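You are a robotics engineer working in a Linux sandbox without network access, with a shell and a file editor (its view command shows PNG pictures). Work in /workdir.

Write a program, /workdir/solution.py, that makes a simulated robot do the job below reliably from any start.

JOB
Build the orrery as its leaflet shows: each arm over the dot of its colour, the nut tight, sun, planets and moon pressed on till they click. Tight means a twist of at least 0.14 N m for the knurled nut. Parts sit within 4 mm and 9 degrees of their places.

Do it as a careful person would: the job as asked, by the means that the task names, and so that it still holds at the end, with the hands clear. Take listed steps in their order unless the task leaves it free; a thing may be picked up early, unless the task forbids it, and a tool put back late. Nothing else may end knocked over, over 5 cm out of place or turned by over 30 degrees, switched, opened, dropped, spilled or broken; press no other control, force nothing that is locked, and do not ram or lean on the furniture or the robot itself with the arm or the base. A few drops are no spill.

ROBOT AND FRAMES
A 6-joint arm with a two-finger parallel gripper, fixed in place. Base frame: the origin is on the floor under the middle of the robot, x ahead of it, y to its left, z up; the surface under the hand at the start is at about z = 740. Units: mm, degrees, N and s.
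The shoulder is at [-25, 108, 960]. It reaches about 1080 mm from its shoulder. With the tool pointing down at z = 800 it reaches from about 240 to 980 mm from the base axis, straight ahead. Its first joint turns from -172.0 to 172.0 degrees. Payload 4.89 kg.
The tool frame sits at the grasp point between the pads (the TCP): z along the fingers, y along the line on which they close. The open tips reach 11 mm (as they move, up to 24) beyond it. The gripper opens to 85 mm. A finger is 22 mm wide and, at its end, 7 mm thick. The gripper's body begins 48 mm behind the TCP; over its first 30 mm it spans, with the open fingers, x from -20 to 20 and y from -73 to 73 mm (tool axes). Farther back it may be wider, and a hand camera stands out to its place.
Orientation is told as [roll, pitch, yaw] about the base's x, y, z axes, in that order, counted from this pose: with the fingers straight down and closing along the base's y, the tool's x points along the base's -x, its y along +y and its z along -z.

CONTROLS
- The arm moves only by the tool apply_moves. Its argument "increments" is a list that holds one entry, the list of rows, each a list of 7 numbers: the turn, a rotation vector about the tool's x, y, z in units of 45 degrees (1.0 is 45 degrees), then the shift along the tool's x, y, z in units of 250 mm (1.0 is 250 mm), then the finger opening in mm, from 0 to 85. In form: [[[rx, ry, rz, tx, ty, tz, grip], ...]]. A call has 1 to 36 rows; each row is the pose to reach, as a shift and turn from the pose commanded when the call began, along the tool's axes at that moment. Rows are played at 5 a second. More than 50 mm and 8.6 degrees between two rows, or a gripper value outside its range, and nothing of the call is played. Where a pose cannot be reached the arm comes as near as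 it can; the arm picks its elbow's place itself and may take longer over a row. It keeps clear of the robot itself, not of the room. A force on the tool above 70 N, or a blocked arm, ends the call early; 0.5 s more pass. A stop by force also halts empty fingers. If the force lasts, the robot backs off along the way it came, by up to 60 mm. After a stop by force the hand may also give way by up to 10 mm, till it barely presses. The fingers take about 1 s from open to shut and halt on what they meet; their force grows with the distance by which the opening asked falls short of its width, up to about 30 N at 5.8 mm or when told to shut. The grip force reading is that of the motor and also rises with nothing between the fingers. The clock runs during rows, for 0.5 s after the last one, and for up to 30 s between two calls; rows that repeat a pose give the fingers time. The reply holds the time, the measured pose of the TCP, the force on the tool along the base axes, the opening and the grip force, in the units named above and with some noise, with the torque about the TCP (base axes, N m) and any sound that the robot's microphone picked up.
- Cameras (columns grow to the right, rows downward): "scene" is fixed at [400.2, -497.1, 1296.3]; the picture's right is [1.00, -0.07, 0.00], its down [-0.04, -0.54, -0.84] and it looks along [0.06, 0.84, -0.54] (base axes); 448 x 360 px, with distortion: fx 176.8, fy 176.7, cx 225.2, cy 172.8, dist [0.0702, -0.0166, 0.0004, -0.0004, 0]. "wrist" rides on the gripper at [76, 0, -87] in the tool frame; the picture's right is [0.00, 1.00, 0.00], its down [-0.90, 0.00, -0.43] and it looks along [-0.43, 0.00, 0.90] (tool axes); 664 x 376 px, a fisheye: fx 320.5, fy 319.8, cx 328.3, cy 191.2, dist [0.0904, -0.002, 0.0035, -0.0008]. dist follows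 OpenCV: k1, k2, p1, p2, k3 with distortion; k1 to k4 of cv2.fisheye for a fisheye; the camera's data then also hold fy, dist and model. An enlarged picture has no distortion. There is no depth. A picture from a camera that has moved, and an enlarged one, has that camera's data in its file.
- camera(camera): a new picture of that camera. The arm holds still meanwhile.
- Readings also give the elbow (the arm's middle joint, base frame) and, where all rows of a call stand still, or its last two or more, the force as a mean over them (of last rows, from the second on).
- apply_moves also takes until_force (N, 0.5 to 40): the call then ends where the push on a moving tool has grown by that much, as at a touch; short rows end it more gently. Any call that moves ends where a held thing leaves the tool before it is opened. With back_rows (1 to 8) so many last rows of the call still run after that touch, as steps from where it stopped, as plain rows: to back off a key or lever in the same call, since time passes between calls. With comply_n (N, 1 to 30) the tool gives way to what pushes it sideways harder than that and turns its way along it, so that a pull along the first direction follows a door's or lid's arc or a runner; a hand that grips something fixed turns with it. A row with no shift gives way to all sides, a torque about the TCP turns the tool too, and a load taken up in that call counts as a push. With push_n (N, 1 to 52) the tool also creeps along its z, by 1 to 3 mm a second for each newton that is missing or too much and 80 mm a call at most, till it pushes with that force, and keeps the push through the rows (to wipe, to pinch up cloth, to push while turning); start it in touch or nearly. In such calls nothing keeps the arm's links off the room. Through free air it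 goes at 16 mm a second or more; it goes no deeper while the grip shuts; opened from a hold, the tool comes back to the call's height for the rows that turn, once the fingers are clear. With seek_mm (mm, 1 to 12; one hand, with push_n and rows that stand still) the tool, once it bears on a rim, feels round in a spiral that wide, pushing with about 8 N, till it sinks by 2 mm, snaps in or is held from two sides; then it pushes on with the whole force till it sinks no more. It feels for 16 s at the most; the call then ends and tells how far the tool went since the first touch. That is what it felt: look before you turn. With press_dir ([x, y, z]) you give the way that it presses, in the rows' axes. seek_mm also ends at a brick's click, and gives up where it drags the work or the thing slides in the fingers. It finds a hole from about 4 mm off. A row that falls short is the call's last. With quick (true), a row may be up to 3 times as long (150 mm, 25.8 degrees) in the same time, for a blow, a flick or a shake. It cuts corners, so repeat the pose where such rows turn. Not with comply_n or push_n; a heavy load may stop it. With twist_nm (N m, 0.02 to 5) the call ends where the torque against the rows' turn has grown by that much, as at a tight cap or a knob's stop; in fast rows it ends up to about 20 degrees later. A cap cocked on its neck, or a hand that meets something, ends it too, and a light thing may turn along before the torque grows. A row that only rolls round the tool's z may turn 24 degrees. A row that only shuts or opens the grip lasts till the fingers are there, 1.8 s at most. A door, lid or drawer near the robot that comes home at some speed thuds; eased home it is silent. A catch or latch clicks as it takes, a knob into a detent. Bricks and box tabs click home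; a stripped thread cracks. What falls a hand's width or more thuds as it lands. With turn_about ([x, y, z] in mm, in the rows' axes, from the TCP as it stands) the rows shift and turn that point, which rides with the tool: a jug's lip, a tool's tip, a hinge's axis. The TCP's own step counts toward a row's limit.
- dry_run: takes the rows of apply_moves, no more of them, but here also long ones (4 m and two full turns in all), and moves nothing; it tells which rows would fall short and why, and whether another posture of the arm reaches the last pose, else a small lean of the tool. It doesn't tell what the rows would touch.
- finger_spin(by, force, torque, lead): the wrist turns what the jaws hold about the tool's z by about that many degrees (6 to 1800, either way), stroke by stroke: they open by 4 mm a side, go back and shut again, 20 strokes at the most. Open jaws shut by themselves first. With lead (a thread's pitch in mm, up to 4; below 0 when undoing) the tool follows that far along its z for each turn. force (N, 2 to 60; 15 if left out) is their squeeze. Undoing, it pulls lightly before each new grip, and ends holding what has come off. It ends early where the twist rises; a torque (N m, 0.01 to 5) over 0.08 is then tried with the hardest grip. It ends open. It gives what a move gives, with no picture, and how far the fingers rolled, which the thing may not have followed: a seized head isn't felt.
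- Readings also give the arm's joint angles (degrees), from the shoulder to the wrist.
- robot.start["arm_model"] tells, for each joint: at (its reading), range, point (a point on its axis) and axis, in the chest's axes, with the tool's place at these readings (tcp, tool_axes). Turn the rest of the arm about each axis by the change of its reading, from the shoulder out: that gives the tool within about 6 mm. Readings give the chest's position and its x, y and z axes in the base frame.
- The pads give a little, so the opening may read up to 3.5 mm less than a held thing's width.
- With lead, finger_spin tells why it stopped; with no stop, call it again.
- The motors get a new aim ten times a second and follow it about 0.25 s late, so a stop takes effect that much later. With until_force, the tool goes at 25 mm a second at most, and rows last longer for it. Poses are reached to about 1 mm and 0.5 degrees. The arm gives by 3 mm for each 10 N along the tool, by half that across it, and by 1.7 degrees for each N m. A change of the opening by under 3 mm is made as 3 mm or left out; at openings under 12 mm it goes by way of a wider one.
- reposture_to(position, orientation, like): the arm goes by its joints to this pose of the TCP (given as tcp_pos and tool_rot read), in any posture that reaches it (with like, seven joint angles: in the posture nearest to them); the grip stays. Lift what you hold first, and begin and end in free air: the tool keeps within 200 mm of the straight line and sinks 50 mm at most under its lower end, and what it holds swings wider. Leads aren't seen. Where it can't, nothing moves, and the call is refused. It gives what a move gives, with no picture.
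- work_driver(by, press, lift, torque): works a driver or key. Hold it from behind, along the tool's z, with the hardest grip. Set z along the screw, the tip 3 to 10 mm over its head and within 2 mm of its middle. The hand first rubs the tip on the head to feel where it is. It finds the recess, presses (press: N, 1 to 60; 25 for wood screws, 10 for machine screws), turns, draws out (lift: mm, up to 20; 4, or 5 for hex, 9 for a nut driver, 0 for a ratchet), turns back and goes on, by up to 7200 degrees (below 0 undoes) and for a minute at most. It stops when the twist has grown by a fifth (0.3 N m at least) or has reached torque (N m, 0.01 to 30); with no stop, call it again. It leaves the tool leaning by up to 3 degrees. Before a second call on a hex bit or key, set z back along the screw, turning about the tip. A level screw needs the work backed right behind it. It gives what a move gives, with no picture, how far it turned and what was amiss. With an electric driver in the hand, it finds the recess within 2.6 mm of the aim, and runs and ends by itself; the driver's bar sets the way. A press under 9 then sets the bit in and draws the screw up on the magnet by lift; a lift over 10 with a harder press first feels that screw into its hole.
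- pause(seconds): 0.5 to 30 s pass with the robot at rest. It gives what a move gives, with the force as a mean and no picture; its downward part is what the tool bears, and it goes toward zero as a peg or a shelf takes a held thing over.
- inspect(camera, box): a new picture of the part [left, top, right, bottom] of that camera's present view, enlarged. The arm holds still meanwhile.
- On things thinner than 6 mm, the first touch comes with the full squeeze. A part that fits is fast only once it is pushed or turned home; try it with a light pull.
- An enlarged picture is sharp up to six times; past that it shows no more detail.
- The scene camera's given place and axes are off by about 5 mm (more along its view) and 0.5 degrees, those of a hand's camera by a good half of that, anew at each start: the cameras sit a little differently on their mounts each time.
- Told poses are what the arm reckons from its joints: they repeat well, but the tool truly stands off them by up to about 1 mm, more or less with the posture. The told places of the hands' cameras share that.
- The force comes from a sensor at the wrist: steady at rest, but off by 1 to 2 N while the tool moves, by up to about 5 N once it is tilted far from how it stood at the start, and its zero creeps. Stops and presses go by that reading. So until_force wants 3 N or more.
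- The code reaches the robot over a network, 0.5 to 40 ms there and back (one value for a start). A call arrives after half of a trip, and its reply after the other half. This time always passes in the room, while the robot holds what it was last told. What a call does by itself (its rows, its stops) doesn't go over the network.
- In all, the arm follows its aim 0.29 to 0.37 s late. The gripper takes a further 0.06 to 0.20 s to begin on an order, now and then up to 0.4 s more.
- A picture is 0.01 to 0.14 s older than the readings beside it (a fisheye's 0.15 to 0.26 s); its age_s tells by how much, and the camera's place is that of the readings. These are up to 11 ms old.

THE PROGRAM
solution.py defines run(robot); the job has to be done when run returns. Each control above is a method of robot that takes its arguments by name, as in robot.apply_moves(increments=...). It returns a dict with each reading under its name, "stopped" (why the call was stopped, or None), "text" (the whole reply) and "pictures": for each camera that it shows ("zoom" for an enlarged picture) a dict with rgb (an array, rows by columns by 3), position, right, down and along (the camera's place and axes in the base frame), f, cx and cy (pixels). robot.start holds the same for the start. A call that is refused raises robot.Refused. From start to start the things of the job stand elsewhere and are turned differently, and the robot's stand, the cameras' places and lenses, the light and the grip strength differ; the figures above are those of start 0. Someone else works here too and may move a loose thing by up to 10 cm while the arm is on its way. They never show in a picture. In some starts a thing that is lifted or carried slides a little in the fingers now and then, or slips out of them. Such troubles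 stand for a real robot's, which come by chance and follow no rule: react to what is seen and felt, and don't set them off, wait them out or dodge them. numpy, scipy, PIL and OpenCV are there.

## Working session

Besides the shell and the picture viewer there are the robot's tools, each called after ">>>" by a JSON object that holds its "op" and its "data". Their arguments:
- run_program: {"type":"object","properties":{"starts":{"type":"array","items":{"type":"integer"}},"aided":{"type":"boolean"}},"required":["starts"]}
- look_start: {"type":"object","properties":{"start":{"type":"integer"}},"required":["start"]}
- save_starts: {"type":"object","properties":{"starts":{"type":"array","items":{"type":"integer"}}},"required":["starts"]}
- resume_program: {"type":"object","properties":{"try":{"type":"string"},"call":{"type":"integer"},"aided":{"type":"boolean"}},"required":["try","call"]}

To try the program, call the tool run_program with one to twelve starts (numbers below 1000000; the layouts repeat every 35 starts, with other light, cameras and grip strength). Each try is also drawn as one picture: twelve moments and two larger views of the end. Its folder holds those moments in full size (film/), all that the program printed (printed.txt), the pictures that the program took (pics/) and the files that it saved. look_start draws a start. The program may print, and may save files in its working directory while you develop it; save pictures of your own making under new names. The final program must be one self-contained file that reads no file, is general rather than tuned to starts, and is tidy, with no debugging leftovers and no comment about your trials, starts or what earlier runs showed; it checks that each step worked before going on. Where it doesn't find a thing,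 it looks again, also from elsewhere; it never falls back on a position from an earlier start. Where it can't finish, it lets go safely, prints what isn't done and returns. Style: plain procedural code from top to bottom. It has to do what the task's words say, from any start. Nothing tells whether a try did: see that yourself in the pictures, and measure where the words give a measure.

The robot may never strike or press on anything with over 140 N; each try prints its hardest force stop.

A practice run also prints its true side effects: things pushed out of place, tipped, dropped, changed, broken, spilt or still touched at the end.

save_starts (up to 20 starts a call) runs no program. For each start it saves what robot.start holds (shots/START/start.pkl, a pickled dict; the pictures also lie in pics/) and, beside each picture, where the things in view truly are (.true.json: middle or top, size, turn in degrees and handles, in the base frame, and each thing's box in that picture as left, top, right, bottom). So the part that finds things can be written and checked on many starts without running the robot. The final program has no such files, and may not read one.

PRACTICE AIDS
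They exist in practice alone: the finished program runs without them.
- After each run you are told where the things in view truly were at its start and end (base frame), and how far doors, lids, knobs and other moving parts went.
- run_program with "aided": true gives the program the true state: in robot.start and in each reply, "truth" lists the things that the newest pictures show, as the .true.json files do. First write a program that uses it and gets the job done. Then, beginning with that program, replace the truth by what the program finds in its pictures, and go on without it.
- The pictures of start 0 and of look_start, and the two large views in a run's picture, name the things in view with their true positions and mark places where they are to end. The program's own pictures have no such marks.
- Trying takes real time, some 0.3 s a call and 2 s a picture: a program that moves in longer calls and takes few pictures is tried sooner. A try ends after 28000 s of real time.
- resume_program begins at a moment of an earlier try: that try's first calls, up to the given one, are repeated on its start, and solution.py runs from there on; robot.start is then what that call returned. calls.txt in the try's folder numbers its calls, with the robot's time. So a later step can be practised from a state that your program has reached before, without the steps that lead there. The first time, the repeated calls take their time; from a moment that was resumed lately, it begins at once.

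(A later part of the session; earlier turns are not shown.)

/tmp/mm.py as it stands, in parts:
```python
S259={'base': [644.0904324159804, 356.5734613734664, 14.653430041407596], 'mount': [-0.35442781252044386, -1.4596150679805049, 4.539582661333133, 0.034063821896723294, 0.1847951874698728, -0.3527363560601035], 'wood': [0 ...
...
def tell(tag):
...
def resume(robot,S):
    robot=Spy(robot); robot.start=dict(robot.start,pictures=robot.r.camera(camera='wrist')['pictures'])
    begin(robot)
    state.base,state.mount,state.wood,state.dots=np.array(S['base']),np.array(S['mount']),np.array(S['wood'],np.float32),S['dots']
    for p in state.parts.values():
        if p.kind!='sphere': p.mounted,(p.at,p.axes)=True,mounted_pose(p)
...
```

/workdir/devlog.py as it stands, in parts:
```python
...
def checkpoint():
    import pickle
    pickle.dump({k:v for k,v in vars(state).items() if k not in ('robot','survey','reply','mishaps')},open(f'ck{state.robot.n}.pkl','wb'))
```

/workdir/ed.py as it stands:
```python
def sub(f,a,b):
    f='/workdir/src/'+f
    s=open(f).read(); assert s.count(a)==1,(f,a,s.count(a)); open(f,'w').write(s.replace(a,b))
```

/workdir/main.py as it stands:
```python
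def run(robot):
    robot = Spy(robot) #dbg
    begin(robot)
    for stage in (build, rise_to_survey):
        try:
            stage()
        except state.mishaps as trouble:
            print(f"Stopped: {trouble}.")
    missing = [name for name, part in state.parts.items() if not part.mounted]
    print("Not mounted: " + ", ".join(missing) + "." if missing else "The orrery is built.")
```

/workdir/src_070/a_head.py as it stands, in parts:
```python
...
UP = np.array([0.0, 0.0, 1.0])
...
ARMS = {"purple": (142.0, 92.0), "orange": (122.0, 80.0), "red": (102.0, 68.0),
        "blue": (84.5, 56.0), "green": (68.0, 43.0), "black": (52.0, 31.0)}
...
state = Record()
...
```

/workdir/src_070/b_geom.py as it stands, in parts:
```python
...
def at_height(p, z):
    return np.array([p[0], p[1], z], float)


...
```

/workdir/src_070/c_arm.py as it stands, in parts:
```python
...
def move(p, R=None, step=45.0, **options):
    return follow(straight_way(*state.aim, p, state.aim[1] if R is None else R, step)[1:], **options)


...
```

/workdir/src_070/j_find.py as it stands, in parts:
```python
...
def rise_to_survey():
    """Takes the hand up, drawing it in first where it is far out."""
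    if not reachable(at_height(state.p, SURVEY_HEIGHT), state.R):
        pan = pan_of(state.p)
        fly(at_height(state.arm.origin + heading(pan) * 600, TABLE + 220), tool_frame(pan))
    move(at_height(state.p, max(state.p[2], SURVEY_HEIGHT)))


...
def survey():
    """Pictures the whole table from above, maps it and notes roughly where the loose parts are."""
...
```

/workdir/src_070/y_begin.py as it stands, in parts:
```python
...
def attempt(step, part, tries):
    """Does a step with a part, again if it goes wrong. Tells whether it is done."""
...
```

```bash
cd /workdir && ls -t | head -30 && diff -r src src_070; cmp solution.py final_070.py; cat src/l_mount.py
```

```text
solution.py
runs
m_press.py
m_common.py
moons.py
src_070
final_070.py
src
t_final.py
m_level2.py
m_level.py
m_nut.py
mkstate.py
t_pinstat.py
t_pin3.py
t_pin2.py
t_pin.py
src_064
final_064.py
m_foot2.py
t_l7.py
t_l6.py
fake2.py
m_foot.py
src_060
final_060.py
t_l5.py
m_prep2.py
src_058
final_058.py
diff -r src/l_mount.py src_070/l_mount.py
84d83
< ARM_SAG, ARM_STIFFNESS = 1.5, 790.0     # A pressed arm tips this far, and one degree more for so many N mm.
273,280d271
< def lean_with_post(part, out, push):
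<     """Pushes on a sphere while tipping it about its sleeve's mouth as far as its post leans under that push."""
<     post = turn(np.cross(UP, out), ARM_SAG + push * length(out) / ARM_STIFFNESS) @ UP
<     mouth = state.p + state.R[:, 2] * (tip_reach(0) + part.radius + part.stem)
<     leans = [swing(-state.R[:, 2], axis) for axis in np.linspace(-state.R[:, 2], post, 5)[1:]]
<     play([(mouth + lean @ (state.p - mouth), lean @ state.R) for lean in leans], push_n=push)
< 
< 
282c273
<     """Presses on the ball with the shut fingertips, ever harder and swaying a little, till it clicks."""
---
>     """Presses on the ball with the shut fingertips till it clicks, swaying as the post leans out under the load."""
295,297c286
<         lean_with_post(part, out, push)
<         print('lean', push, state.p - p, state.force, state.heard) #dbg
<         stand(6, push_n=push, comply_n=2)
---
>         stand(6, push_n=push, comply_n=2, press_dir=-UP)
300c289
<             play([(state.p + sway, state.R) for sway in sways], push_n=push)
---
>             play([(state.p + sway, state.R) for sway in sways], push_n=push, press_dir=-UP)
# ---------------------------------------------------------------- getting a part ready

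BLOCKED = 90.0      # A grasp that costs more would run into something.


def before(part):
    """The names of the parts that are mounted before this one."""
    names = list(state.parts)
    return names[:names.index(part.name)]


def plan_mounting(part, hold, maps):
    """The axes in which a part, held so, is best mounted, with the cost of that."""
    at, axes = mounted_pose(part)
    at = at + UP * GEAR_DROP * (part.kind == "gear")
    body, best = hand_shape(round(part.width), round(part.width + 10)), Record(cost=np.inf)
    for yaw in range(0, 360, {"arm": 360, "gear": 60}.get(part.kind, 20)):
        p, R = pose_for(hold, at, turn(UP, yaw) @ axes)
        roll = posture(p, R).joints[5]
        free_to_turn = part.kind == "arm" or abs(roll) < 120
        if free_to_turn and reachable(p, R, 15) and reachable(at_height(p, TABLE + 215), R, 6):
            cost = crowding(maps, p, R, body, 0.15) + abs(roll) / 1000
            best = Record(cost=cost, axes=turn(UP, yaw) @ axes) if cost < best.cost else best
    return best


def mounting_grasp(part, at, axes, maps):
    """The best grasp in which a part can be both taken and mounted."""
    def mounting_cost(grasp):
        return plan_mounting(part, (grasp.R.T @ (at - grasp.p), grasp.R.T @ axes), maps).cost

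    grasps = [grasp for grasp in firm_grasps(part, at, axes) if part.kind != "nut" or grasp.R[2, 2] < -0.999]
    return best_grasp(part, grasps, maps, mounting_cost)


def next_grasp(part, at, axes, maps):
    """The grasp that brings a part on: to stand it up if it lies, else to mount it."""
    if is_lying(part, axes):
        return best_grasp(part, (leaning_grasps if part.kind == "sphere" else righting_grasps)(part, at, axes), maps[0])
    return mounting_grasp(part, at, axes, maps[1])


def cost_of(grasp):
    return grasp.cost if grasp else 1000.0


def make_ready(part, dearest=np.inf):
    """Stands a part up and moves it into the clear as needed. Gives the grasp in which to mount it."""
    def next_cost(at, axes):
        return cost_of(next_grasp(part, at, axes, maps))

    for moves in range(6):
        locate(part)
        maps = obstacles(part), obstacles(part, before(part))
        grasp, lying = next_grasp(part, part.at, part.axes, maps), is_lying(part, part.axes)
        easy = best_grasp(part, all_grasps(part, part.at, part.axes), maps[0]) if cost_of(grasp) > 4.5 else None
        print('ready?', part.name, 'lying' * bool(lying), '%.1f %.1f' % (cost_of(grasp), cost_of(easy))) #dbg
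        if min(cost_of(grasp), cost_of(easy)) > dearest:
            raise Trouble("it is hemmed in, so others go first")
        if cost_of(easy) + 2.5 < cost_of(grasp) and cost_of(easy) < BLOCKED and moves < 3:
            take(part, easy)
            set_down(tilt_of(part.axes) if lying else 0.0, next_cost if lying or part.kind != "sphere" else None)
        elif cost_of(grasp) > BLOCKED:
            break
        elif lying:
            take(part, grasp)
            set_down(grasp.tilt, next_cost if grasp.tilt > 60 else None)
        else:
            return grasp
    raise Trouble(f"there is no way to take the {part.name} for mounting")


def make_room(part):
    """Moves a part away now if the parts mounted before it will leave no room to take it."""
    if part.at is None or cost_of(mounting_grasp(part, part.at, part.axes, obstacles(part, before(part)))) > 4.5:
        make_ready(part)


# ---------------------------------------------------------------- mounting

GEAR_DROP, THREAD_PITCH, THREAD_START = 40.0, 1.0, TABLE + 129
TIPPING_MOMENT = 2100.0     # N mm about the base's rim that a press stays under.
ARM_PLAY = 4.5              # How far an arm can turn either way on the column.
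ARM_SAG, ARM_STIFFNESS = 1.5, 790.0     # A pressed arm tips this far, and one degree more for so many N mm.


def mounted_axes(part):
    """The axes in which the held part is to go on the orrery."""
    plan = plan_mounting(part, state.hold, obstacles(part))
    print('mount plan', part.name, plan.cost) #dbg
    if plan.cost > 30:
        raise Trouble(f"there is no room to mount the {part.name} as it is held")
    return plan.axes


def line_up_ring(part):
    """Brings the held ring over the column. Gives the tool's pose for any height of the ring's underside."""
    for _ in range(3):
        axes, yaw = mounted_axes(part), state.base[2]
        approach(*pose_for(state.hold, at_height(state.base, THREAD_TOP + 14), axes))
        if base_in_place():
            see_held()
            axes = turn(UP, state.base[2] - yaw) @ axes
            return lambda z: pose_for(state.hold, at_height(state.base, z), axes)
        find_base_again()
    raise Trouble("the base is not to be seen under the hand")


def sink(push, enough, rows=6):
    """Pushes the held part down till it is lower than enough or sinks no more. Gives its height."""
    for _ in range(12):
        start = held_pose()[0][2]
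        stand(rows, push_n=push, comply_n=2, press_dir=-UP)
        print('sink', push, held_pose()[0][2] - enough, state.force) #dbg
        if not enough < held_pose()[0][2] < start - 0.6:
            break
    return held_pose()[0][2]


def mount_ring(part):
    """Slides the gear or an arm down the hexagonal column."""
    take(part, make_ready(part))
    pose_at = line_up_ring(part)
    move(*pose_at(THREAD_TOP + 8))
    if not move(*pose_at(HEX_TOP + 3), step=5, until_force=6):
        raise Trouble(f"the {part.name} did not go over the thread")
    goal = part.seat + GEAR_DROP * (part.kind == "gear")
    p, R = pose_at(HEX_TOP + 2)
    for shift in 1.2 * heading(np.array([0, 180, 90, 270, 0])):
        if sink(7, HEX_TOP - 6, 5) < HEX_TOP - 3:
            break
        move(p + shift, R, step=3)
    else:
        raise Trouble(f"the {part.name} did not go on the column")
    if part.kind == "gear":
        move(at_height(state.p, state.p[2] + goal - held_pose()[0][2]), step=4, comply_n=2)
    elif sink(8, goal + 1, int(np.clip((held_pose()[0][2] - goal) / 3 + 6, 6, 34))) > goal + 1.5:
        sink(15, goal + 1)
    if held_pose()[0][2] > goal + 4:
        raise Trouble(f"the {part.name} stuck on the column")
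    if held_pose()[0][2] < goal - 5 and part.kind == "arm":
        below = state.parts[before(part)[-1]]
        below.at, below.mounted, below.fell = None, False, True
        raise Trouble(f"the {below.name} is not under it")
    let_go()
    part.mounted, (part.at, part.axes) = True, mounted_pose(part)


def mount_nut(part):
    """Sets the nut on the thread and turns it till it is tight."""
    take(part, make_ready(part))
    pose_at = line_up_ring(part)
    move(*pose_at(THREAD_TOP + 4))
    if sink(5, THREAD_START + 1, 12) > THREAD_TOP - 4:
        stand(10, push_n=8, seek_mm=3)
        print('nut seek', held_pose()[0][2], state.reply['text'][-200:]) #dbg
        if sink(5, THREAD_START + 1, 12) > THREAD_TOP - 4:
            raise Trouble("the nut did not go on the thread")
    let_go()
    p, R = pose_at(THREAD_START)
    for turns in range(2, 18, 2):
        move(*pose_at(max(THREAD_START + 2 - turns, part.seat + 2)))
        spin(720, torque=0.22)
        print('spin', held_pose()[0][2], state.reply['stopped']) #dbg
        if state.reply["stopped"]:
            break
    tight = "torque" in (state.reply["stopped"] or "")
    top, quality = measure_pin(state.parts["sun"], R)
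    if not tight or (turns < 6 and (quality < 0.5 or top[2] > THREAD_TOP + 1.5)):
        take_nut_off(part, p, R)
        raise Trouble("the nut did not come tight on the arms")
    part.mounted, (part.at, part.axes) = True, mounted_pose(part)


def spin(degrees, **options):
    take_readings(state.robot.finger_spin(by=degrees, force=20, lead=np.sign(degrees) * THREAD_PITCH, **options))
    state.grip = state.width


def take_nut_off(part, p, R):
    """Unscrews the nut, with the hand about this pose, till it is held."""
    approach(p, R)
    for _ in range(6):
        spin(-720)
        print('undo', held_pose()[0][2], state.reply['stopped'], state.width) #dbg
        if abs(state.width - part.width + 1) < 3:
            state.held, state.grip = part, 0.0
            move(state.p + UP * 25, step=5)
            return
        set_grip(part.width + 10)
        move(p, R)


def pin_outline(part, top, eye):
    if part.name == "sun":
        return placed(top_outline(state.parts["nut"]), top - UP * (THREAD_TOP - state.parts["nut"].seat), np.eye(3))
    collar = circle(top - UP * PIN_LENGTH, COLLAR_RADIUS)
    return np.vstack([collar, rod_sides(top - UP * 1.5, top - UP * 6, 2.0, eye, 6), circle(top, 1.35, count=12)])


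def measure_pin(part, R):
    """The top of a sphere's pin, seen from either side of this orientation of the tool, and how well it is seen."""
    top, views = pin_place(part), []
    for side in (45, -45):
        go_to_see(top, 190, bearing(R[:, 1]) - 90 + side, min(np.degrees(np.arcsin(R[2, 0])), 0), 6)
        views.append(close_view(top - UP * 6, 28))
    fits = []
    for askew in (0, -ARM_PLAY, ARM_PLAY):
        fits.append(fit_anywhere(views, lambda x, view: pin_outline(part, x, view.eye), pin_place(part, askew),
                                 np.arange(-6, 7.0), 8))
        if fits[-1][1] > 0.9:
            break
    top, quality = max(fits, key=lambda fit: fit[1]) #dbg
    note('pin', views, lambda v: pin_outline(part, top, v.eye), quality, top - pin_place(part)) #dbg
    return max(fits, key=lambda fit: fit[1])


def find_pin(part, R):
    top, quality = measure_pin(part, R)
    if quality < 0.5:
        find_base_again()
        raise Trouble(f"the pin for the {part.name} is not where it should be")
    return top


def check_pin(part, top, view):
    """The top of a pin, shifted level to where a later picture shows it, if it does."""
    shift, _ = best_shift([view], lambda _: pin_outline(part, top, view.eye), 4)
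    seen, quality = fit_outline([view], lambda x, _: pin_outline(part, x, view.eye), top + shift, (1.0, 0.6, 0.35),
                                np.array([3, 3, 0.05]))
    print('pin again', quality, seen - top) #dbg
    return seen if quality > 0.75 else top


def rock(part):
    """Pushes the held sphere down while swaying and twisting it about its sleeve's mouth."""
    (p, R), pivot = state.aim, held_pose()[0] - UP * (part.stem - 3)
    sways = [turn(heading(720 * share), 3.0 * np.sin(np.pi * share)) @ turn(UP, 10 * np.sin(2 * np.pi * share))
             for share in np.linspace(0, 1, 25)[1:]]
    play([(pivot + sway @ (p - pivot), sway @ R) for sway in sways], push_n=6, press_dir=-UP)


def work_onto_pin(part, top):
    """Slides the held sphere down its pin and eases off the springy arm.

    The pin sags under the push, so a sleeve that seems only just down may be jammed: it is lifted and set on again.
    """
    def depth():
        return top[2] - (held_pose()[0][2] - part.stem)

    p, R = state.aim
    for enough in PIN_LENGTH + np.array([1, 0.5, 0, -0.5, -1.5]):
        if depth() > 1.5:
            move(at_height(p, state.p[2] + depth() - 1.5), R, step=3)
        sink(5, top[2] + part.stem - 3)
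        print('on pin', held_pose()[0] - UP * part.stem - top, state.force, state.heard) #dbg
        if depth() < 1.5:
            stand(10, push_n=8, seek_mm=2, press_dir=-UP)
            print('seek', held_pose()[0] - UP * part.stem - top, state.reply['text'][-200:]) #dbg
        if depth() < 1.5 or depth() > PIN_LENGTH + 9:
            raise Trouble(f"the {part.name} did not go on its pin")
        if "snap" not in state.heard:
            rock(part)
            print('rocked', held_pose()[0] - UP * part.stem - top, state.force, state.heard) #dbg
        if "snap" not in state.heard:
            stand(8, push_n=2, press_dir=-UP)
            print('eased', held_pose()[0] - UP * part.stem - top, state.force, state.heard) #dbg
        if "snap" in state.heard or depth() > enough:
            return
    raise Trouble(f"the {part.name} did not slide down its pin")


def lean_with_post(part, out, push):
    """Pushes on a sphere while tipping it about its sleeve's mouth as far as its post leans under that push."""
    post = turn(np.cross(UP, out), ARM_SAG + push * length(out) / ARM_STIFFNESS) @ UP
    mouth = state.p + state.R[:, 2] * (tip_reach(0) + part.radius + part.stem)
    leans = [swing(-state.R[:, 2], axis) for axis in np.linspace(-state.R[:, 2], post, 5)[1:]]
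    play([(mouth + lean @ (state.p - mouth), lean @ state.R) for lean in leans], push_n=push)


def press_home(part):
    """Presses on the ball with the shut fingertips, ever harder and swaying a little, till it clicks."""
    R = state.R if state.R[2, 2] < -0.99 else swing(state.R[:, 2], -UP) @ state.R
    p = part.at + UP * part.radius - R[:, 2] * tip_reach(0)
    move(at_height(state.p, p[2] + 16))
    move(p + UP * 16, R)
    set_grip(0)
    if move(p - UP * 10, R, step=3, until_force=4):
        part.at, part.fell = at_height(part.at, TABLE), True
        raise Trouble(f"the {part.name} is not on its pin")
    out = at_height(pin_place(part), 0) - at_height(state.base, 0)
    sways = [unit(out) * shift for shift in (0.7, 1.5, 2.2, 2.2, 1.1, 0, -0.8, -0.8, 0)]
    sways += [turn(UP, 720 * share) @ unit(out) * 2.5 * np.sin(np.pi * share) for share in np.linspace(0, 1, 19)[1:]]
    for push in (push for push in (14, 20, 25, 31, 38, 46) if push * (length(out) - BASE_RADIUS) < TIPPING_MOMENT):
        lean_with_post(part, out, push)
        print('lean', push, state.p - p, state.force, state.heard) #dbg
        stand(6, push_n=push, comply_n=2)
        print('press', push, state.p - p, state.force, state.heard, angle_between(state.R[:, 2], R[:, 2]), state.width) #dbg
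        if "snap" not in state.heard and push >= 20:
            play([(state.p + sway, state.R) for sway in sways], push_n=push)
            print('sway', push, state.p - p, state.force, state.heard) #dbg
        if "snap" in state.heard:
            break
    move(at_height(state.p, p[2] + 20), step=4)


def mount_sphere(part):
    """Puts a sphere on its pin and presses it on till it clicks."""
    take(part, make_ready(part))
    R = pose_for(state.hold, part.at, mounted_axes(part))[1]
    top = find_pin(part, R)
    approach(*pose_for(state.hold, top + UP * (part.stem + 15), R @ state.hold[1]))
    hold = state.hold
    top = check_pin(part, top, see_held())
    if tilt_of(held_pose()[1]) > 4:
        # Edges behind the sleeve can mislead, so it is seen again against another background.
        state.hold = hold
        move(state.p + UP * 40)
        see_held()
    if tilt_of(held_pose()[1]) > 10:
        raise Trouble(f"the {part.name} has turned in the fingers")
    axes = swing(held_pose()[1][:, 2], UP) @ held_pose()[1]
    move(*pose_for(state.hold, top + UP * (part.stem + 3), axes), step=14)
    state.heard = ""
    work_onto_pin(part, top)
    let_go()
    if "snap" not in state.heard:
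        press_home(part)
    if "snap" not in state.heard:
        raise Trouble(f"the {part.name} did not click")
    part.mounted, (part.at, part.axes) = True, mounted_pose(part)


# ---------------------------------------------------------------- taking up the arms' play

def centre_arm(planet):
    """Turns an arm to the middle of its dot by closing the fingers round its planet, just short of a grip."""
    at, axes = mounted_pose(planet)
    out = bearing(at - at_height(state.base, 0))
    grasps = [ball_grasp(planet, at, axes, out + side, lean) for side in (0, 180) for lean in (0, 18, -18, -32)]
    grasp = best_grasp(planet, grasps, obstacles(planet))
    if cost_of(grasp) > 10:
        raise Trouble("there is no room to centre its arm")
    state.grip = planet.width + 28
    approach(grasp.p, grasp.R)
    set_grip(planet.width + 1)
    gap = state.width - planet.width
    set_grip(planet.width + 14)
    move(state.p + UP * 50)
    if gap > 3.5:
        raise Trouble("its arm did not turn to the middle of the dot")


def level_arms(planet):
    """Levels the stack of arms, which tips towards the long ones, by a touch on this planet on the other side."""
    at = mounted_pose(planet)[0]
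    p, R = at + UP * (planet.radius + tip_reach(0)), tool_frame(pan_of(at))
    state.grip = 0.0
    approach(p + UP * 16, R)
    felt = not move(p - UP * 12, R, step=3, until_force=6)
    move(p + UP * 40, step=6)
    if not felt:
        raise Trouble("it was not felt on its pin")
```

```bash
cd /workdir && cat m_common.py; echo ------; cat m_level2.py; echo -----; cat src/y_begin.py; ls src; cat build.py
```

```text
S259={'base': [644.0904324159804, 356.5734613734664, 14.653430041407596], 'mount': [-0.35442781252044386, -1.4596150679805049, 4.539582661333133, 0.034063821896723294, 0.1847951874698728, -0.3527363560601035], 'wood': [0.29958927631378174, -0.25064077973365784, 4.773641586303711], 'dots': {'blue': 0.0, 'purple': 60.0, 'green': 120.0, 'red': 180.0, 'black': 240.0, 'orange': 300.0}, 'err': 0.11167868460427975}
def truth():
    out={}
    for r in (state.robot.camera(camera='scene'),):
        T=r.get('truth',[]); T=T['things'] if isinstance(T,dict) and 'things' in T else T
        for t in T: out[t['name']]=t
    return out
def tell(tag):
    T=truth(); b=T['orrery base']
    print('TELL',tag,'base',b['centre'],b['yaw'],'nut',[T.get('knurled nut',{}).get(k) for k in ('foot_top_z','yaw','tilt')],'gear',[T.get('gear wheel',{}).get(k) for k in ('foot_top_z','tilt')])
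    print('   arms',' '.join('%s %d/%d/%d'%(c,wrapped(T[c+' arm']['yaw']-state.base[2]-state.dots[c]).round(),T[c+' arm']['tilt'],T[c+' arm']['centre'][2]) for c in ARMS if c+' arm' in T))
    s=''
    for p in state.parts.values():
        t=T.get({'moon':'white moon','sun':'yellow sun'}.get(p.name,p.name))
        if p.kind=='sphere' and p.mounted and t:
            d=np.array(t['centre'])-(pin_place(p)+UP*(p.radius+4.7-PIN_LENGTH)); s+='%s %s=%.1f '%(p.name.split()[0],d,length(d))
    print('   ',s)
def resume(robot,S):
    robot=Spy(robot); robot.start=dict(robot.start,pictures=robot.r.camera(camera='wrist')['pictures'])
    begin(robot)
    state.base,state.mount,state.wood,state.dots=np.array(S['base']),np.array(S['mount']),np.array(S['wood'],np.float32),S['dots']
    for p in state.parts.values():
        if p.kind!='sphere': p.mounted,(p.at,p.axes)=True,mounted_pose(p)
def nut_pose():
    nut=state.parts['nut']
    return ring_grasp(nut,nut.at+UP*2,pan_of(nut.at),0)
def retighten(torque):
    g=nut_pose(); state.grip=38.; approach(g.p,g.R); spin(720,torque=torque)
    print('SPIN',torque,state.reply['stopped'],state.reply['text'][-330:].replace('\n',' '))
S274={'base': [685.8779941469935, 239.97007705420376, 14.985753273356764], 'mount': [3.5940535925566977, -2.1629890844463424, 2.3298884062952525, -0.1068939455747218, -0.23576738730006436, -0.2236818858454417], 'wood': [0.24420151114463806, -0.24502526223659515, 4.71103048324585], 'dots': {'blue': 0.0, 'purple': 60.0, 'green': 120.0, 'red': 180.0, 'black': 240.0, 'orange': 300.0}, 'err': 0.10370853315650444}
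def tell2(tag,name='orange planet',arm='orange arm'):
    T=truth()
    print('T',tag,[(T[n]['centre'],T[n]['tilt'],T[n]['yaw']) for n in (name,arm,'orrery base') if n in T])
def at_pin(robot,S,name):
    resume(robot,S); part=state.parts[name]
    part.at=state.p-UP*(tip_reach(part.width)-min(0.8*part.radius,8)); part.axes=np.eye(3); state.heard=''
    return part
------
def swing_post(part, degrees):
    """Test only: swings a bare arm by its collar."""
    at = pin_place(part, degrees) - UP * 10
    R = tool_frame(bearing(at - at_height(state.base, 0))); R = R if reachable(at + UP*20, R) else turn(UP,180) @ R
    state.grip = 50.; approach(at + UP * (tip_reach(12) - 5), R); set_grip(13); print('swing', state.width, state.force); set_grip(40); move(state.p + UP * 50)
def run(robot):
    resume(robot,S259); survey(); checkpoint(); P=state.parts
    for p in [p for p in P.values() if p.kind=='sphere']:
        if p.name=='orange planet': swing_post(p, 4.0); tell('swung orange')
        if p.name=='purple planet': swing_post(p, -4.4); tell('swung purple')
        attempt(mount_sphere,p,3)
    move(state.p+UP*60); tell('mounted')
    for c in ARMS: attempt(centre_arm,P[c+' planet'],2); tell('centred '+c)
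    attempt(level_arms,P['red planet'],2); rise_to_survey(); tell('end')
-----
# ---------------------------------------------------------------- the job

def begin(robot):
    state.robot, state.mount, state.held, state.heard = robot, np.zeros(6), None, ""
    state.flight, state.barred = [], []
    take_readings(robot.start)
    state.grip = min(85.0, state.width)
    state.arm, state.lens = read_arm_model(robot.start), read_camera(robot.start)
    state.parts, state.surveys, state.random = make_parts(), 0, np.random.default_rng(0)
    # A fit raises ValueError when its pictures hold nothing to fit to.
    state.mishaps = (Trouble, robot.Refused, ValueError)


def free_hand():
    """After a mishap: sets down what is held, and opens the fingers."""
    for _ in range(4):
        try:
            if state.held:
                set_down(tilt_of(state.held.axes) if is_lying(state.held, state.held.axes) else 0.0)
        except state.mishaps as trouble:
            print(f"Setting down: {trouble}.")
    if state.held:
        let_go()
    if state.grip < 20:
        move(state.p + UP * 15)
        set_grip(25)


def attempt(step, part, tries):
    """Does a step with a part, again if it goes wrong. Tells whether it is done."""
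    for _ in range(tries):
        try:
            step(part)
            return True
        except state.mishaps as trouble:
            print(f"{part.name.capitalize()}: {trouble}.")
            free_hand()
    return False


def build():
    find_base()
    survey()
    checkpoint() #dbg
    spheres = [part for part in state.parts.values() if part.kind == "sphere"]
    rings = [part for part in state.parts.values() if part.kind != "sphere"]
    awkward = [part for part in reversed(spheres) if not attempt(lambda one: make_ready(one, 10), part, 1)]
    for part in awkward:
        attempt(make_ready, part, 3)
    cleared_for = np.full(3, np.inf)
    while not rings[-1].mounted:
        part, *later = (ring for ring in rings if not ring.mounted)
        if length(state.base - cleared_for) > 10:
            cleared_for = state.base
            for other in later + spheres:
                attempt(make_room, other, 3)
        part.tries += 1
        if not attempt(mount_nut if part.kind == "nut" else mount_ring, part, 1) and part.tries > 6:
            return
    checkpoint() #dbg
    for part in spheres:
        attempt(mount_sphere, part, 5)
    for planet in (state.parts[f"{colour} planet"] for colour in ARMS):
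        if planet.mounted:
            attempt(centre_arm, planet, 2)
    if state.parts["red planet"].mounted:
        attempt(level_arms, state.parts["red planet"], 2)


a_head.py
b_geom.py
c_arm.py
d_cam.py
e_fit.py
f_base.py
g_parts.py
g_qfallen.py
h_map.py
i_move.py
j_find.py
k_grip.py
l_mount.py
y_begin.py
"""build.py [final|main.py]: src/[a-y]_*.py (+ devlog) + main.py -> solution.py"""
import sys,glob
final=sys.argv[1:]==['final']
s=''.join(open(f).read() for f in sorted(glob.glob('src/[a-y]_*.py')))
if not final: s+=open('devlog.py').read()
s+=open(sys.argv[1] if sys.argv[1:] and not final else 'main.py').read()
if final: s=''.join(l for l in s.splitlines(True) if not l.rstrip().endswith('#dbg'))
open('solution.py','w').write(s)
```

```bash
cd /workdir && PYTHONPATH=. python3 - <<'E'
from ed import sub
sub('l_mount.py', "move(at_height(state.p, p[2] + 20), step=4)", "move(at_height(state.p, p[2] + 30), step=4)")
sub('y_begin.py', "attempt(mount_sphere, part, 5)", "attempt(mount_sphere, part, 7)")
E
cat > m_all.py <<'E'
def run(robot):
    resume(robot,S259); survey(); checkpoint(); P=state.parts
    for p in [p for p in P.values() if p.kind=='sphere']:
        attempt(mount_sphere,p,3)
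    move(state.p+UP*60); tell('mounted')
    for c in ARMS: attempt(centre_arm,P[c+' planet'],2)
    attempt(level_arms,P['red planet'],2); rise_to_survey(); tell('end')
E
cat m_common.py m_all.py > /tmp/mm.py; python3 build.py /tmp/mm.py; diff -r src src_070 | head -60; cat ed.py
```

```text
diff -r src/l_mount.py src_070/l_mount.py
84d83
< ARM_SAG, ARM_STIFFNESS = 1.5, 790.0     # A pressed arm tips this far, and one degree more for so many N mm.
273,280d271
< def lean_with_post(part, out, push):
<     """Pushes on a sphere while tipping it about its sleeve's mouth as far as its post leans under that push."""
<     post = turn(np.cross(UP, out), ARM_SAG + push * length(out) / ARM_STIFFNESS) @ UP
<     mouth = state.p + state.R[:, 2] * (tip_reach(0) + part.radius + part.stem)
<     leans = [swing(-state.R[:, 2], axis) for axis in np.linspace(-state.R[:, 2], post, 5)[1:]]
<     play([(mouth + lean @ (state.p - mouth), lean @ state.R) for lean in leans], push_n=push)
< 
< 
282c273
<     """Presses on the ball with the shut fingertips, ever harder and swaying a little, till it clicks."""
---
>     """Presses on the ball with the shut fingertips till it clicks, swaying as the post leans out under the load."""
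295,297c286
<         lean_with_post(part, out, push)
<         print('lean', push, state.p - p, state.force, state.heard) #dbg
<         stand(6, push_n=push, comply_n=2)
---
>         stand(6, push_n=push, comply_n=2, press_dir=-UP)
300c289
<             play([(state.p + sway, state.R) for sway in sways], push_n=push)
---
>             play([(state.p + sway, state.R) for sway in sways], push_n=push, press_dir=-UP)
304c293
<     move(at_height(state.p, p[2] + 30), step=4)
---
>     move(at_height(state.p, p[2] + 20), step=4)
diff -r src/y_begin.py src_070/y_begin.py
62c62
<         attempt(mount_sphere, part, 7)
---
>         attempt(mount_sphere, part, 5)
def sub(f,a,b):
    f='/workdir/src/'+f
    s=open(f).read(); assert s.count(a)==1,(f,a,s.count(a)); open(f,'w').write(s.replace(a,b))
```

>>> {"op": "resume_program", "data": {"try": "065_start259", "call": 416, "aided": true}}

```text
start 259: the program ran to its end; ended at 1881 s after 327 calls; force stops 0; side effects: none; picture: runs/073_start259/film.png
truly, at the start (base frame, mm): orrery base middle [644.0, 357.0, 812.0], turned -45.0 degrees; gear wheel middle [669.0, 197.0, 745.0], turned -26.0 degrees; purple arm middle [535.0, 158.0, 786.0], turned -44.0 degrees; orange arm middle [511.0, 580.0, 780.0], turned 31.0 degrees; red arm middle [420.0, 598.0, 774.0], turned 52.0 degrees; blue arm middle [489.0, 449.0, 768.0], turned 51.0 degrees; green arm middle [576.0, 461.0, 762.0], turned 45.0 degrees; black arm middle [483.0, 307.0, 756.0], turned -70.0 degrees; purple planet middle [761.0, 259.0, 755.0], turned -108.0 degrees; orange planet middle [826.0, 394.0, 753.0], turned -158.0 degrees; red planet middle [970.0, 287.0, 747.0], turned -29.0 degrees; blue planet middle [698.0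, 457.0, 749.0], turned 54.0 degrees; white moon middle [788.0, 356.0, 746.0], turned -39.0 degrees; green planet middle [905.0, 159.0, 748.0], turned -5.0 degrees; knurled nut middle [585.0, 557.0, 746.0], turned -128.0 degrees; yellow sun middle [814.0, 306.0, 756.0], turned 95.0 degrees
truly, at the end (base frame, mm): orrery base middle [644.0, 356.0, 812.0], turned -45.0 degrees; gear wheel middle [644.0, 356.0, 785.0], turned -168.0 degrees; purple arm middle [663.0, 424.0, 836.0], turned 75.0 degrees; orange arm middle [687.0, 314.0, 841.0], turned -45.0 degrees; red arm middle [596.0, 343.0, 848.0], turned -165.0 degrees; blue arm middle [698.0, 370.0, 853.0], turned 14.0 degrees; green arm middle [621.0, 379.0, 860.0], turned 135.0 degrees; black arm middle [638.0, 333.0, 866.0], turned -106.0 degrees; purple planet middle [682.0, 493.0, 889.0], turned 133.0 degrees; orange planet middle [731.0, 270.0, 892.0], turned 18.0 degrees; red planet middle [546.0, 330.0, 887.0], turned -119.0 degrees; blue planet middle [727.0, 377.0, 887.0], turned -163.0 degrees; white moon middle [758.0, 385.0, 881.0], turned 22.0 degrees; green planet middle [596.0, 404.0, 889.0], turned 33.0 degrees; black planet middle [630.0, 306.0, 886.0], turned 88.0 degrees; knurled nut middle [644.0, 356.0, 869.0], turned 165.0 degrees
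291 TELL mounted base [644.0, 356.0, 812.0] -45.00 nut [[863.0, 875.0], 165.0, 0] gear [[780.0, 790.0], 0]
326 TELL end base [644.0, 356.0, 812.0] -45.00 nut [[863.0, 875.0], 165.0, 0] gear [[780.0, 790.0], 0]
```

```bash
cd /workdir && ls runs/073_start259; grep -E "^[0-9]* ?(lean|press|sway|rocked|eased)|planet:|Sun:|Moon:|TELL|arms|=" runs/073_start259/log.txt | cut -c1-220 | tail -80
```

```text
calls.txt
ck32.pkl
film
film.png
log.txt
n0036_black_planet.jpg
n0044_pin.jpg
n0046_held.jpg
n0064_green_planet.jpg
n0072_pin.jpg
n0074_held.jpg
n0094_moon.jpg
n0102_pin.jpg
n0104_held.jpg
n0121_blue_planet.jpg
n0129_pin.jpg
n0132_held.jpg
n0159_red_planet.jpg
n0167_pin.jpg
n0169_held.jpg
n0189_orange_planet.jpg
n0197_pin.jpg
n0199_held.jpg
n0219_purple_planet.jpg
n0227_pin.jpg
n0229_held.jpg
n0253_sun.jpg
n0261_pin.jpg
n0263_held.jpg
pics
poses.pkl
printed.txt
solution.py
49 rocked [  0.5  -0.5 -10.2] [ 0.2 -3.4  6.8] 
50 eased [ 0.1 -0.3 -9.6] [ 0.7 -1.6  2.7] 
56 lean 14 [ 0.3 -2.5 -0.9] [ 0.2 -1.6 12.3] 
57 press 14 [ 0.4 -2.6 -1.1] [ 0.2 -1.3 13.4]  3.27 0.00
58 lean 20 [ 0.3 -3.6 -2.6] [ 0.  -3.4 18.5] snap
59 press 20 [ 0.2 -3.7 -2.8] [ 0.1 -2.9 19.2] snap 3.98 0.00
77 rocked [ -0.5   0.6 -10.4] [-1.1  1.7  4.8] 
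78 eased [-0.2  0.1 -9.1] [-1.1  1.   3.1] 
81 rocked [ -0.1   0.9 -10.3] [-1.9  1.6  4.5] 
82 eased [-0.2  0.6 -9.6] [-1.5  1.   2.7] 
88 lean 14 [-1.   2.5 -2.5] [-0.9 -0.3 13.2] 
89 press 14 [-1.9  3.  -3.5] [-1.2  0.6 13.6] snap 2.33 0.00
107 rocked [  1.2   0.5 -13.3] [ 3.6 -0.1  5.7] 
108 eased [  0.7   0.3 -11.9] [ 3.4 -0.1  3.4] 
114 lean 14 [ 2.8  1.4 -4.3] [ 2.2 -0.5 10.9] snap
115 press 14 [ 3.4  0.7 -5.7] [ 2.9 -0.7 12.5] snap 3.11 0.00
135 rocked [  0.9  -0.3 -10. ] [4.4 0.2 5.7] 
136 eased [ 0.3 -0.4 -8.6] [4.1 0.2 3.2] 
139 rocked [ 0.5  0.2 -9.8] [ 3.3 -0.2  4.7] 
140 eased [ 0.3  0.2 -8.8] [ 3.1 -0.5  3. ] 
143 rocked [  0.7  -0.  -10.1] [3.6 0.  7.1] 
144 eased [ 0.1 -0.  -8.6] [ 2.8 -0.7  3.5] 
150 lean 14 [ 4.2  0.6 -2.6] [ 0.6 -1.  11.5] 
151 press 14 [ 4.5  0.2 -3.4] [ 1.7 -0.6 13.3]  3.20 0.00
152 lean 20 [ 5.2  0.9 -4.9] [ 3.8 -0.1 18.5] snap
153 press 20 [ 5.4  0.6 -5. ] [ 4.  -0.1 19.3] snap 3.99 0.00
172 rocked [ -1.8   0.1 -12.2] [-6.1 -3.6  6.5] 
173 eased [ -0.8   0.1 -10.2] [-2.7 -2.2  3. ] 
179 lean 14 [-2.9  1.2 -6.4] [-0.6 -1.3 10.3] 
180 press 14 [-2.6  0.9 -6.9] [-2.  -1.8 12.8]  3.90 0.00
181 lean 20 [-3.8  0.9 -8.1] [-3.5 -2.3 17.8] 
182 press 20 [-4.7  0.4 -8.7] [-3.4 -2.2 18.9]  5.10 0.00
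183 sway 20 [-6.1  0.4 -9. ] [-7.  -2.6 18.2] snap
202 rocked [  1.3  -1.6 -11.7] [ 4.1 -5.1  5.7] 
203 eased [  0.2  -1.3 -10.4] [ 3.2 -3.9  3.2] 
209 lean 14 [ 3.2 -3.9 -5.8] [ 1.7 -2.3 11.4] 
210 press 14 [ 3.3 -3.9 -6.6] [ 1.8 -2.6 12.9]  4.07 0.00
211 lean 20 [ 4.8 -4.4 -8.6] [ 1.8 -4.5 17.9] snap
212 press 20 [ 5.4 -4.9 -9.5] [ 2.7 -4.9 18.8] snap 4.65 0.00
232 rocked [ 0.3  2.5 -8.1] [0.6 6.6 5.5] 
233 eased [-0.5  0.5 -8.5] [-0.3  2.9  2.2] 
236 rocked [  0.7   2.5 -13. ] [0.3 6.6 5.4] 
237 eased [  0.8   1.5 -11.4] [-0.2  3.7  3.2] 
243 lean 14 [ 1.   4.6 -4.6] [ 1.   3.1 11.3] 
244 press 14 [ 1.4  5.8 -6.3] [ 1.1  2.4 12.7]  3.69 0.00
245 lean 20 [ 2.1  7.8 -8.5] [ 1.1  4.  16.9] snap
246 press 20 [ 2.5  8.6 -9.6] [ 1.5  3.  18.7] snap 4.88 0.00
266 rocked [ 0.6  0.4 -8.4] [-0.6 -1.8  6.5] 
267 eased [ 0.4  0.4 -8.3] [-0.3 -1.3  2.5] 
270 rocked [ 0.4  0.3 -8.2] [ 0.4 -1.3  6.3] 
271 eased [ 0.3  0.4 -8. ] [ 0.4 -1.1  2.2] 
274 rocked [ 0.2  0.2 -8.3] [ 0.3 -1.1  5.8] 
275 eased [-0.3 -0.1 -8.2] [ 0.6 -1.   2.3] 
278 rocked [ 0.4  0.2 -8.4] [ 0.1 -1.3  6.1] 
279 eased [ 0.3  0.3 -8.3] [ 0.3 -1.   2.4] 
285 lean 14 [ 0.1 -1.  -0.7] [-2.1 -1.1 13. ] 
286 press 14 [ 0.2 -0.6 -0.8] [-1.5 -1.5 14.2]  1.00 0.00
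287 lean 20 [-0.8 -1.1 -1.7] [-3.6 -0.9 20.4] snap
288 press 20 [-1.  -1.  -1.7] [-1.1 -1.3 19.9] snap 1.17 0.00
291 TELL mounted base [644.0, 356.0, 812.0] -45.00 nut [[863.0, 875.0], 165.0, 0] gear [[780.0, 790.0], 0]
291    arms purple -1/1/835 orange 0/2/841 red -1/2/850 blue -2/2/853 green 0/0/861 black -1/0/866
291     black [-0.3 -0.4  0.8]=1.0 green [0.7 0.1 0.8]=1.1 moon [ 2.7 -3.9 -3.2]=5.7 blue [ 2.2 -2.9 -1.7]=4.0 red [ 1.6 -0.8  2.8]=3.3 orange [ 2.2 -0.8 -3.2]=3.9 purple [ 4.3 -0.5 -1.2]=4.5 
326 TELL end base [644.0, 356.0, 812.0] -45.00 nut [[863.0, 875.0], 165.0, 0] gear [[780.0, 790.0], 0]
326    arms purple 0/0/836 orange 0/1/841 red 0/1/848 blue -1/2/853 green 0/0/860 black -1/0/866
326     black [-0.3 -0.4  0.8]=1.0 green [-0.3 -0.9  0.8]=1.3 moon [ 1.7 -0.9 -3.2]=3.7 blue [ 1.2 -0.9 -1.7]=2.3 red [ 0.6 -0.8  0.8]=1.3 orange [ 1.2  0.2 -1.2]=1.7 purple [ 0.3 -0.5 -0.2]=0.6 
```

```bash
cd /workdir && python3 build.py final && python3 lint.py; cp solution.py final_074.py; rm -rf src_074; cp -r src src_074; wc solution.py; grep -n "dbg\|truth" solution.py
```

```text
unused top ['run'] dups []
dial_outline unused ['view'] undefined [] shadows []
attrs never read {'blur'}
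2311 lines; >120: 0 >130: 0
   ? 2256 print(f"Setting down: {trouble}.")
   ? 2271 print(f"{part.name.capitalize()}: {trouble}.")
   ? 2309 print(f"Stopped: {trouble}.")
   ? 2311 print("Not mounted: " + ", ".join(missing) + "." if missing else "The orrery is built.")
  2311  14639 111422 solution.py
```

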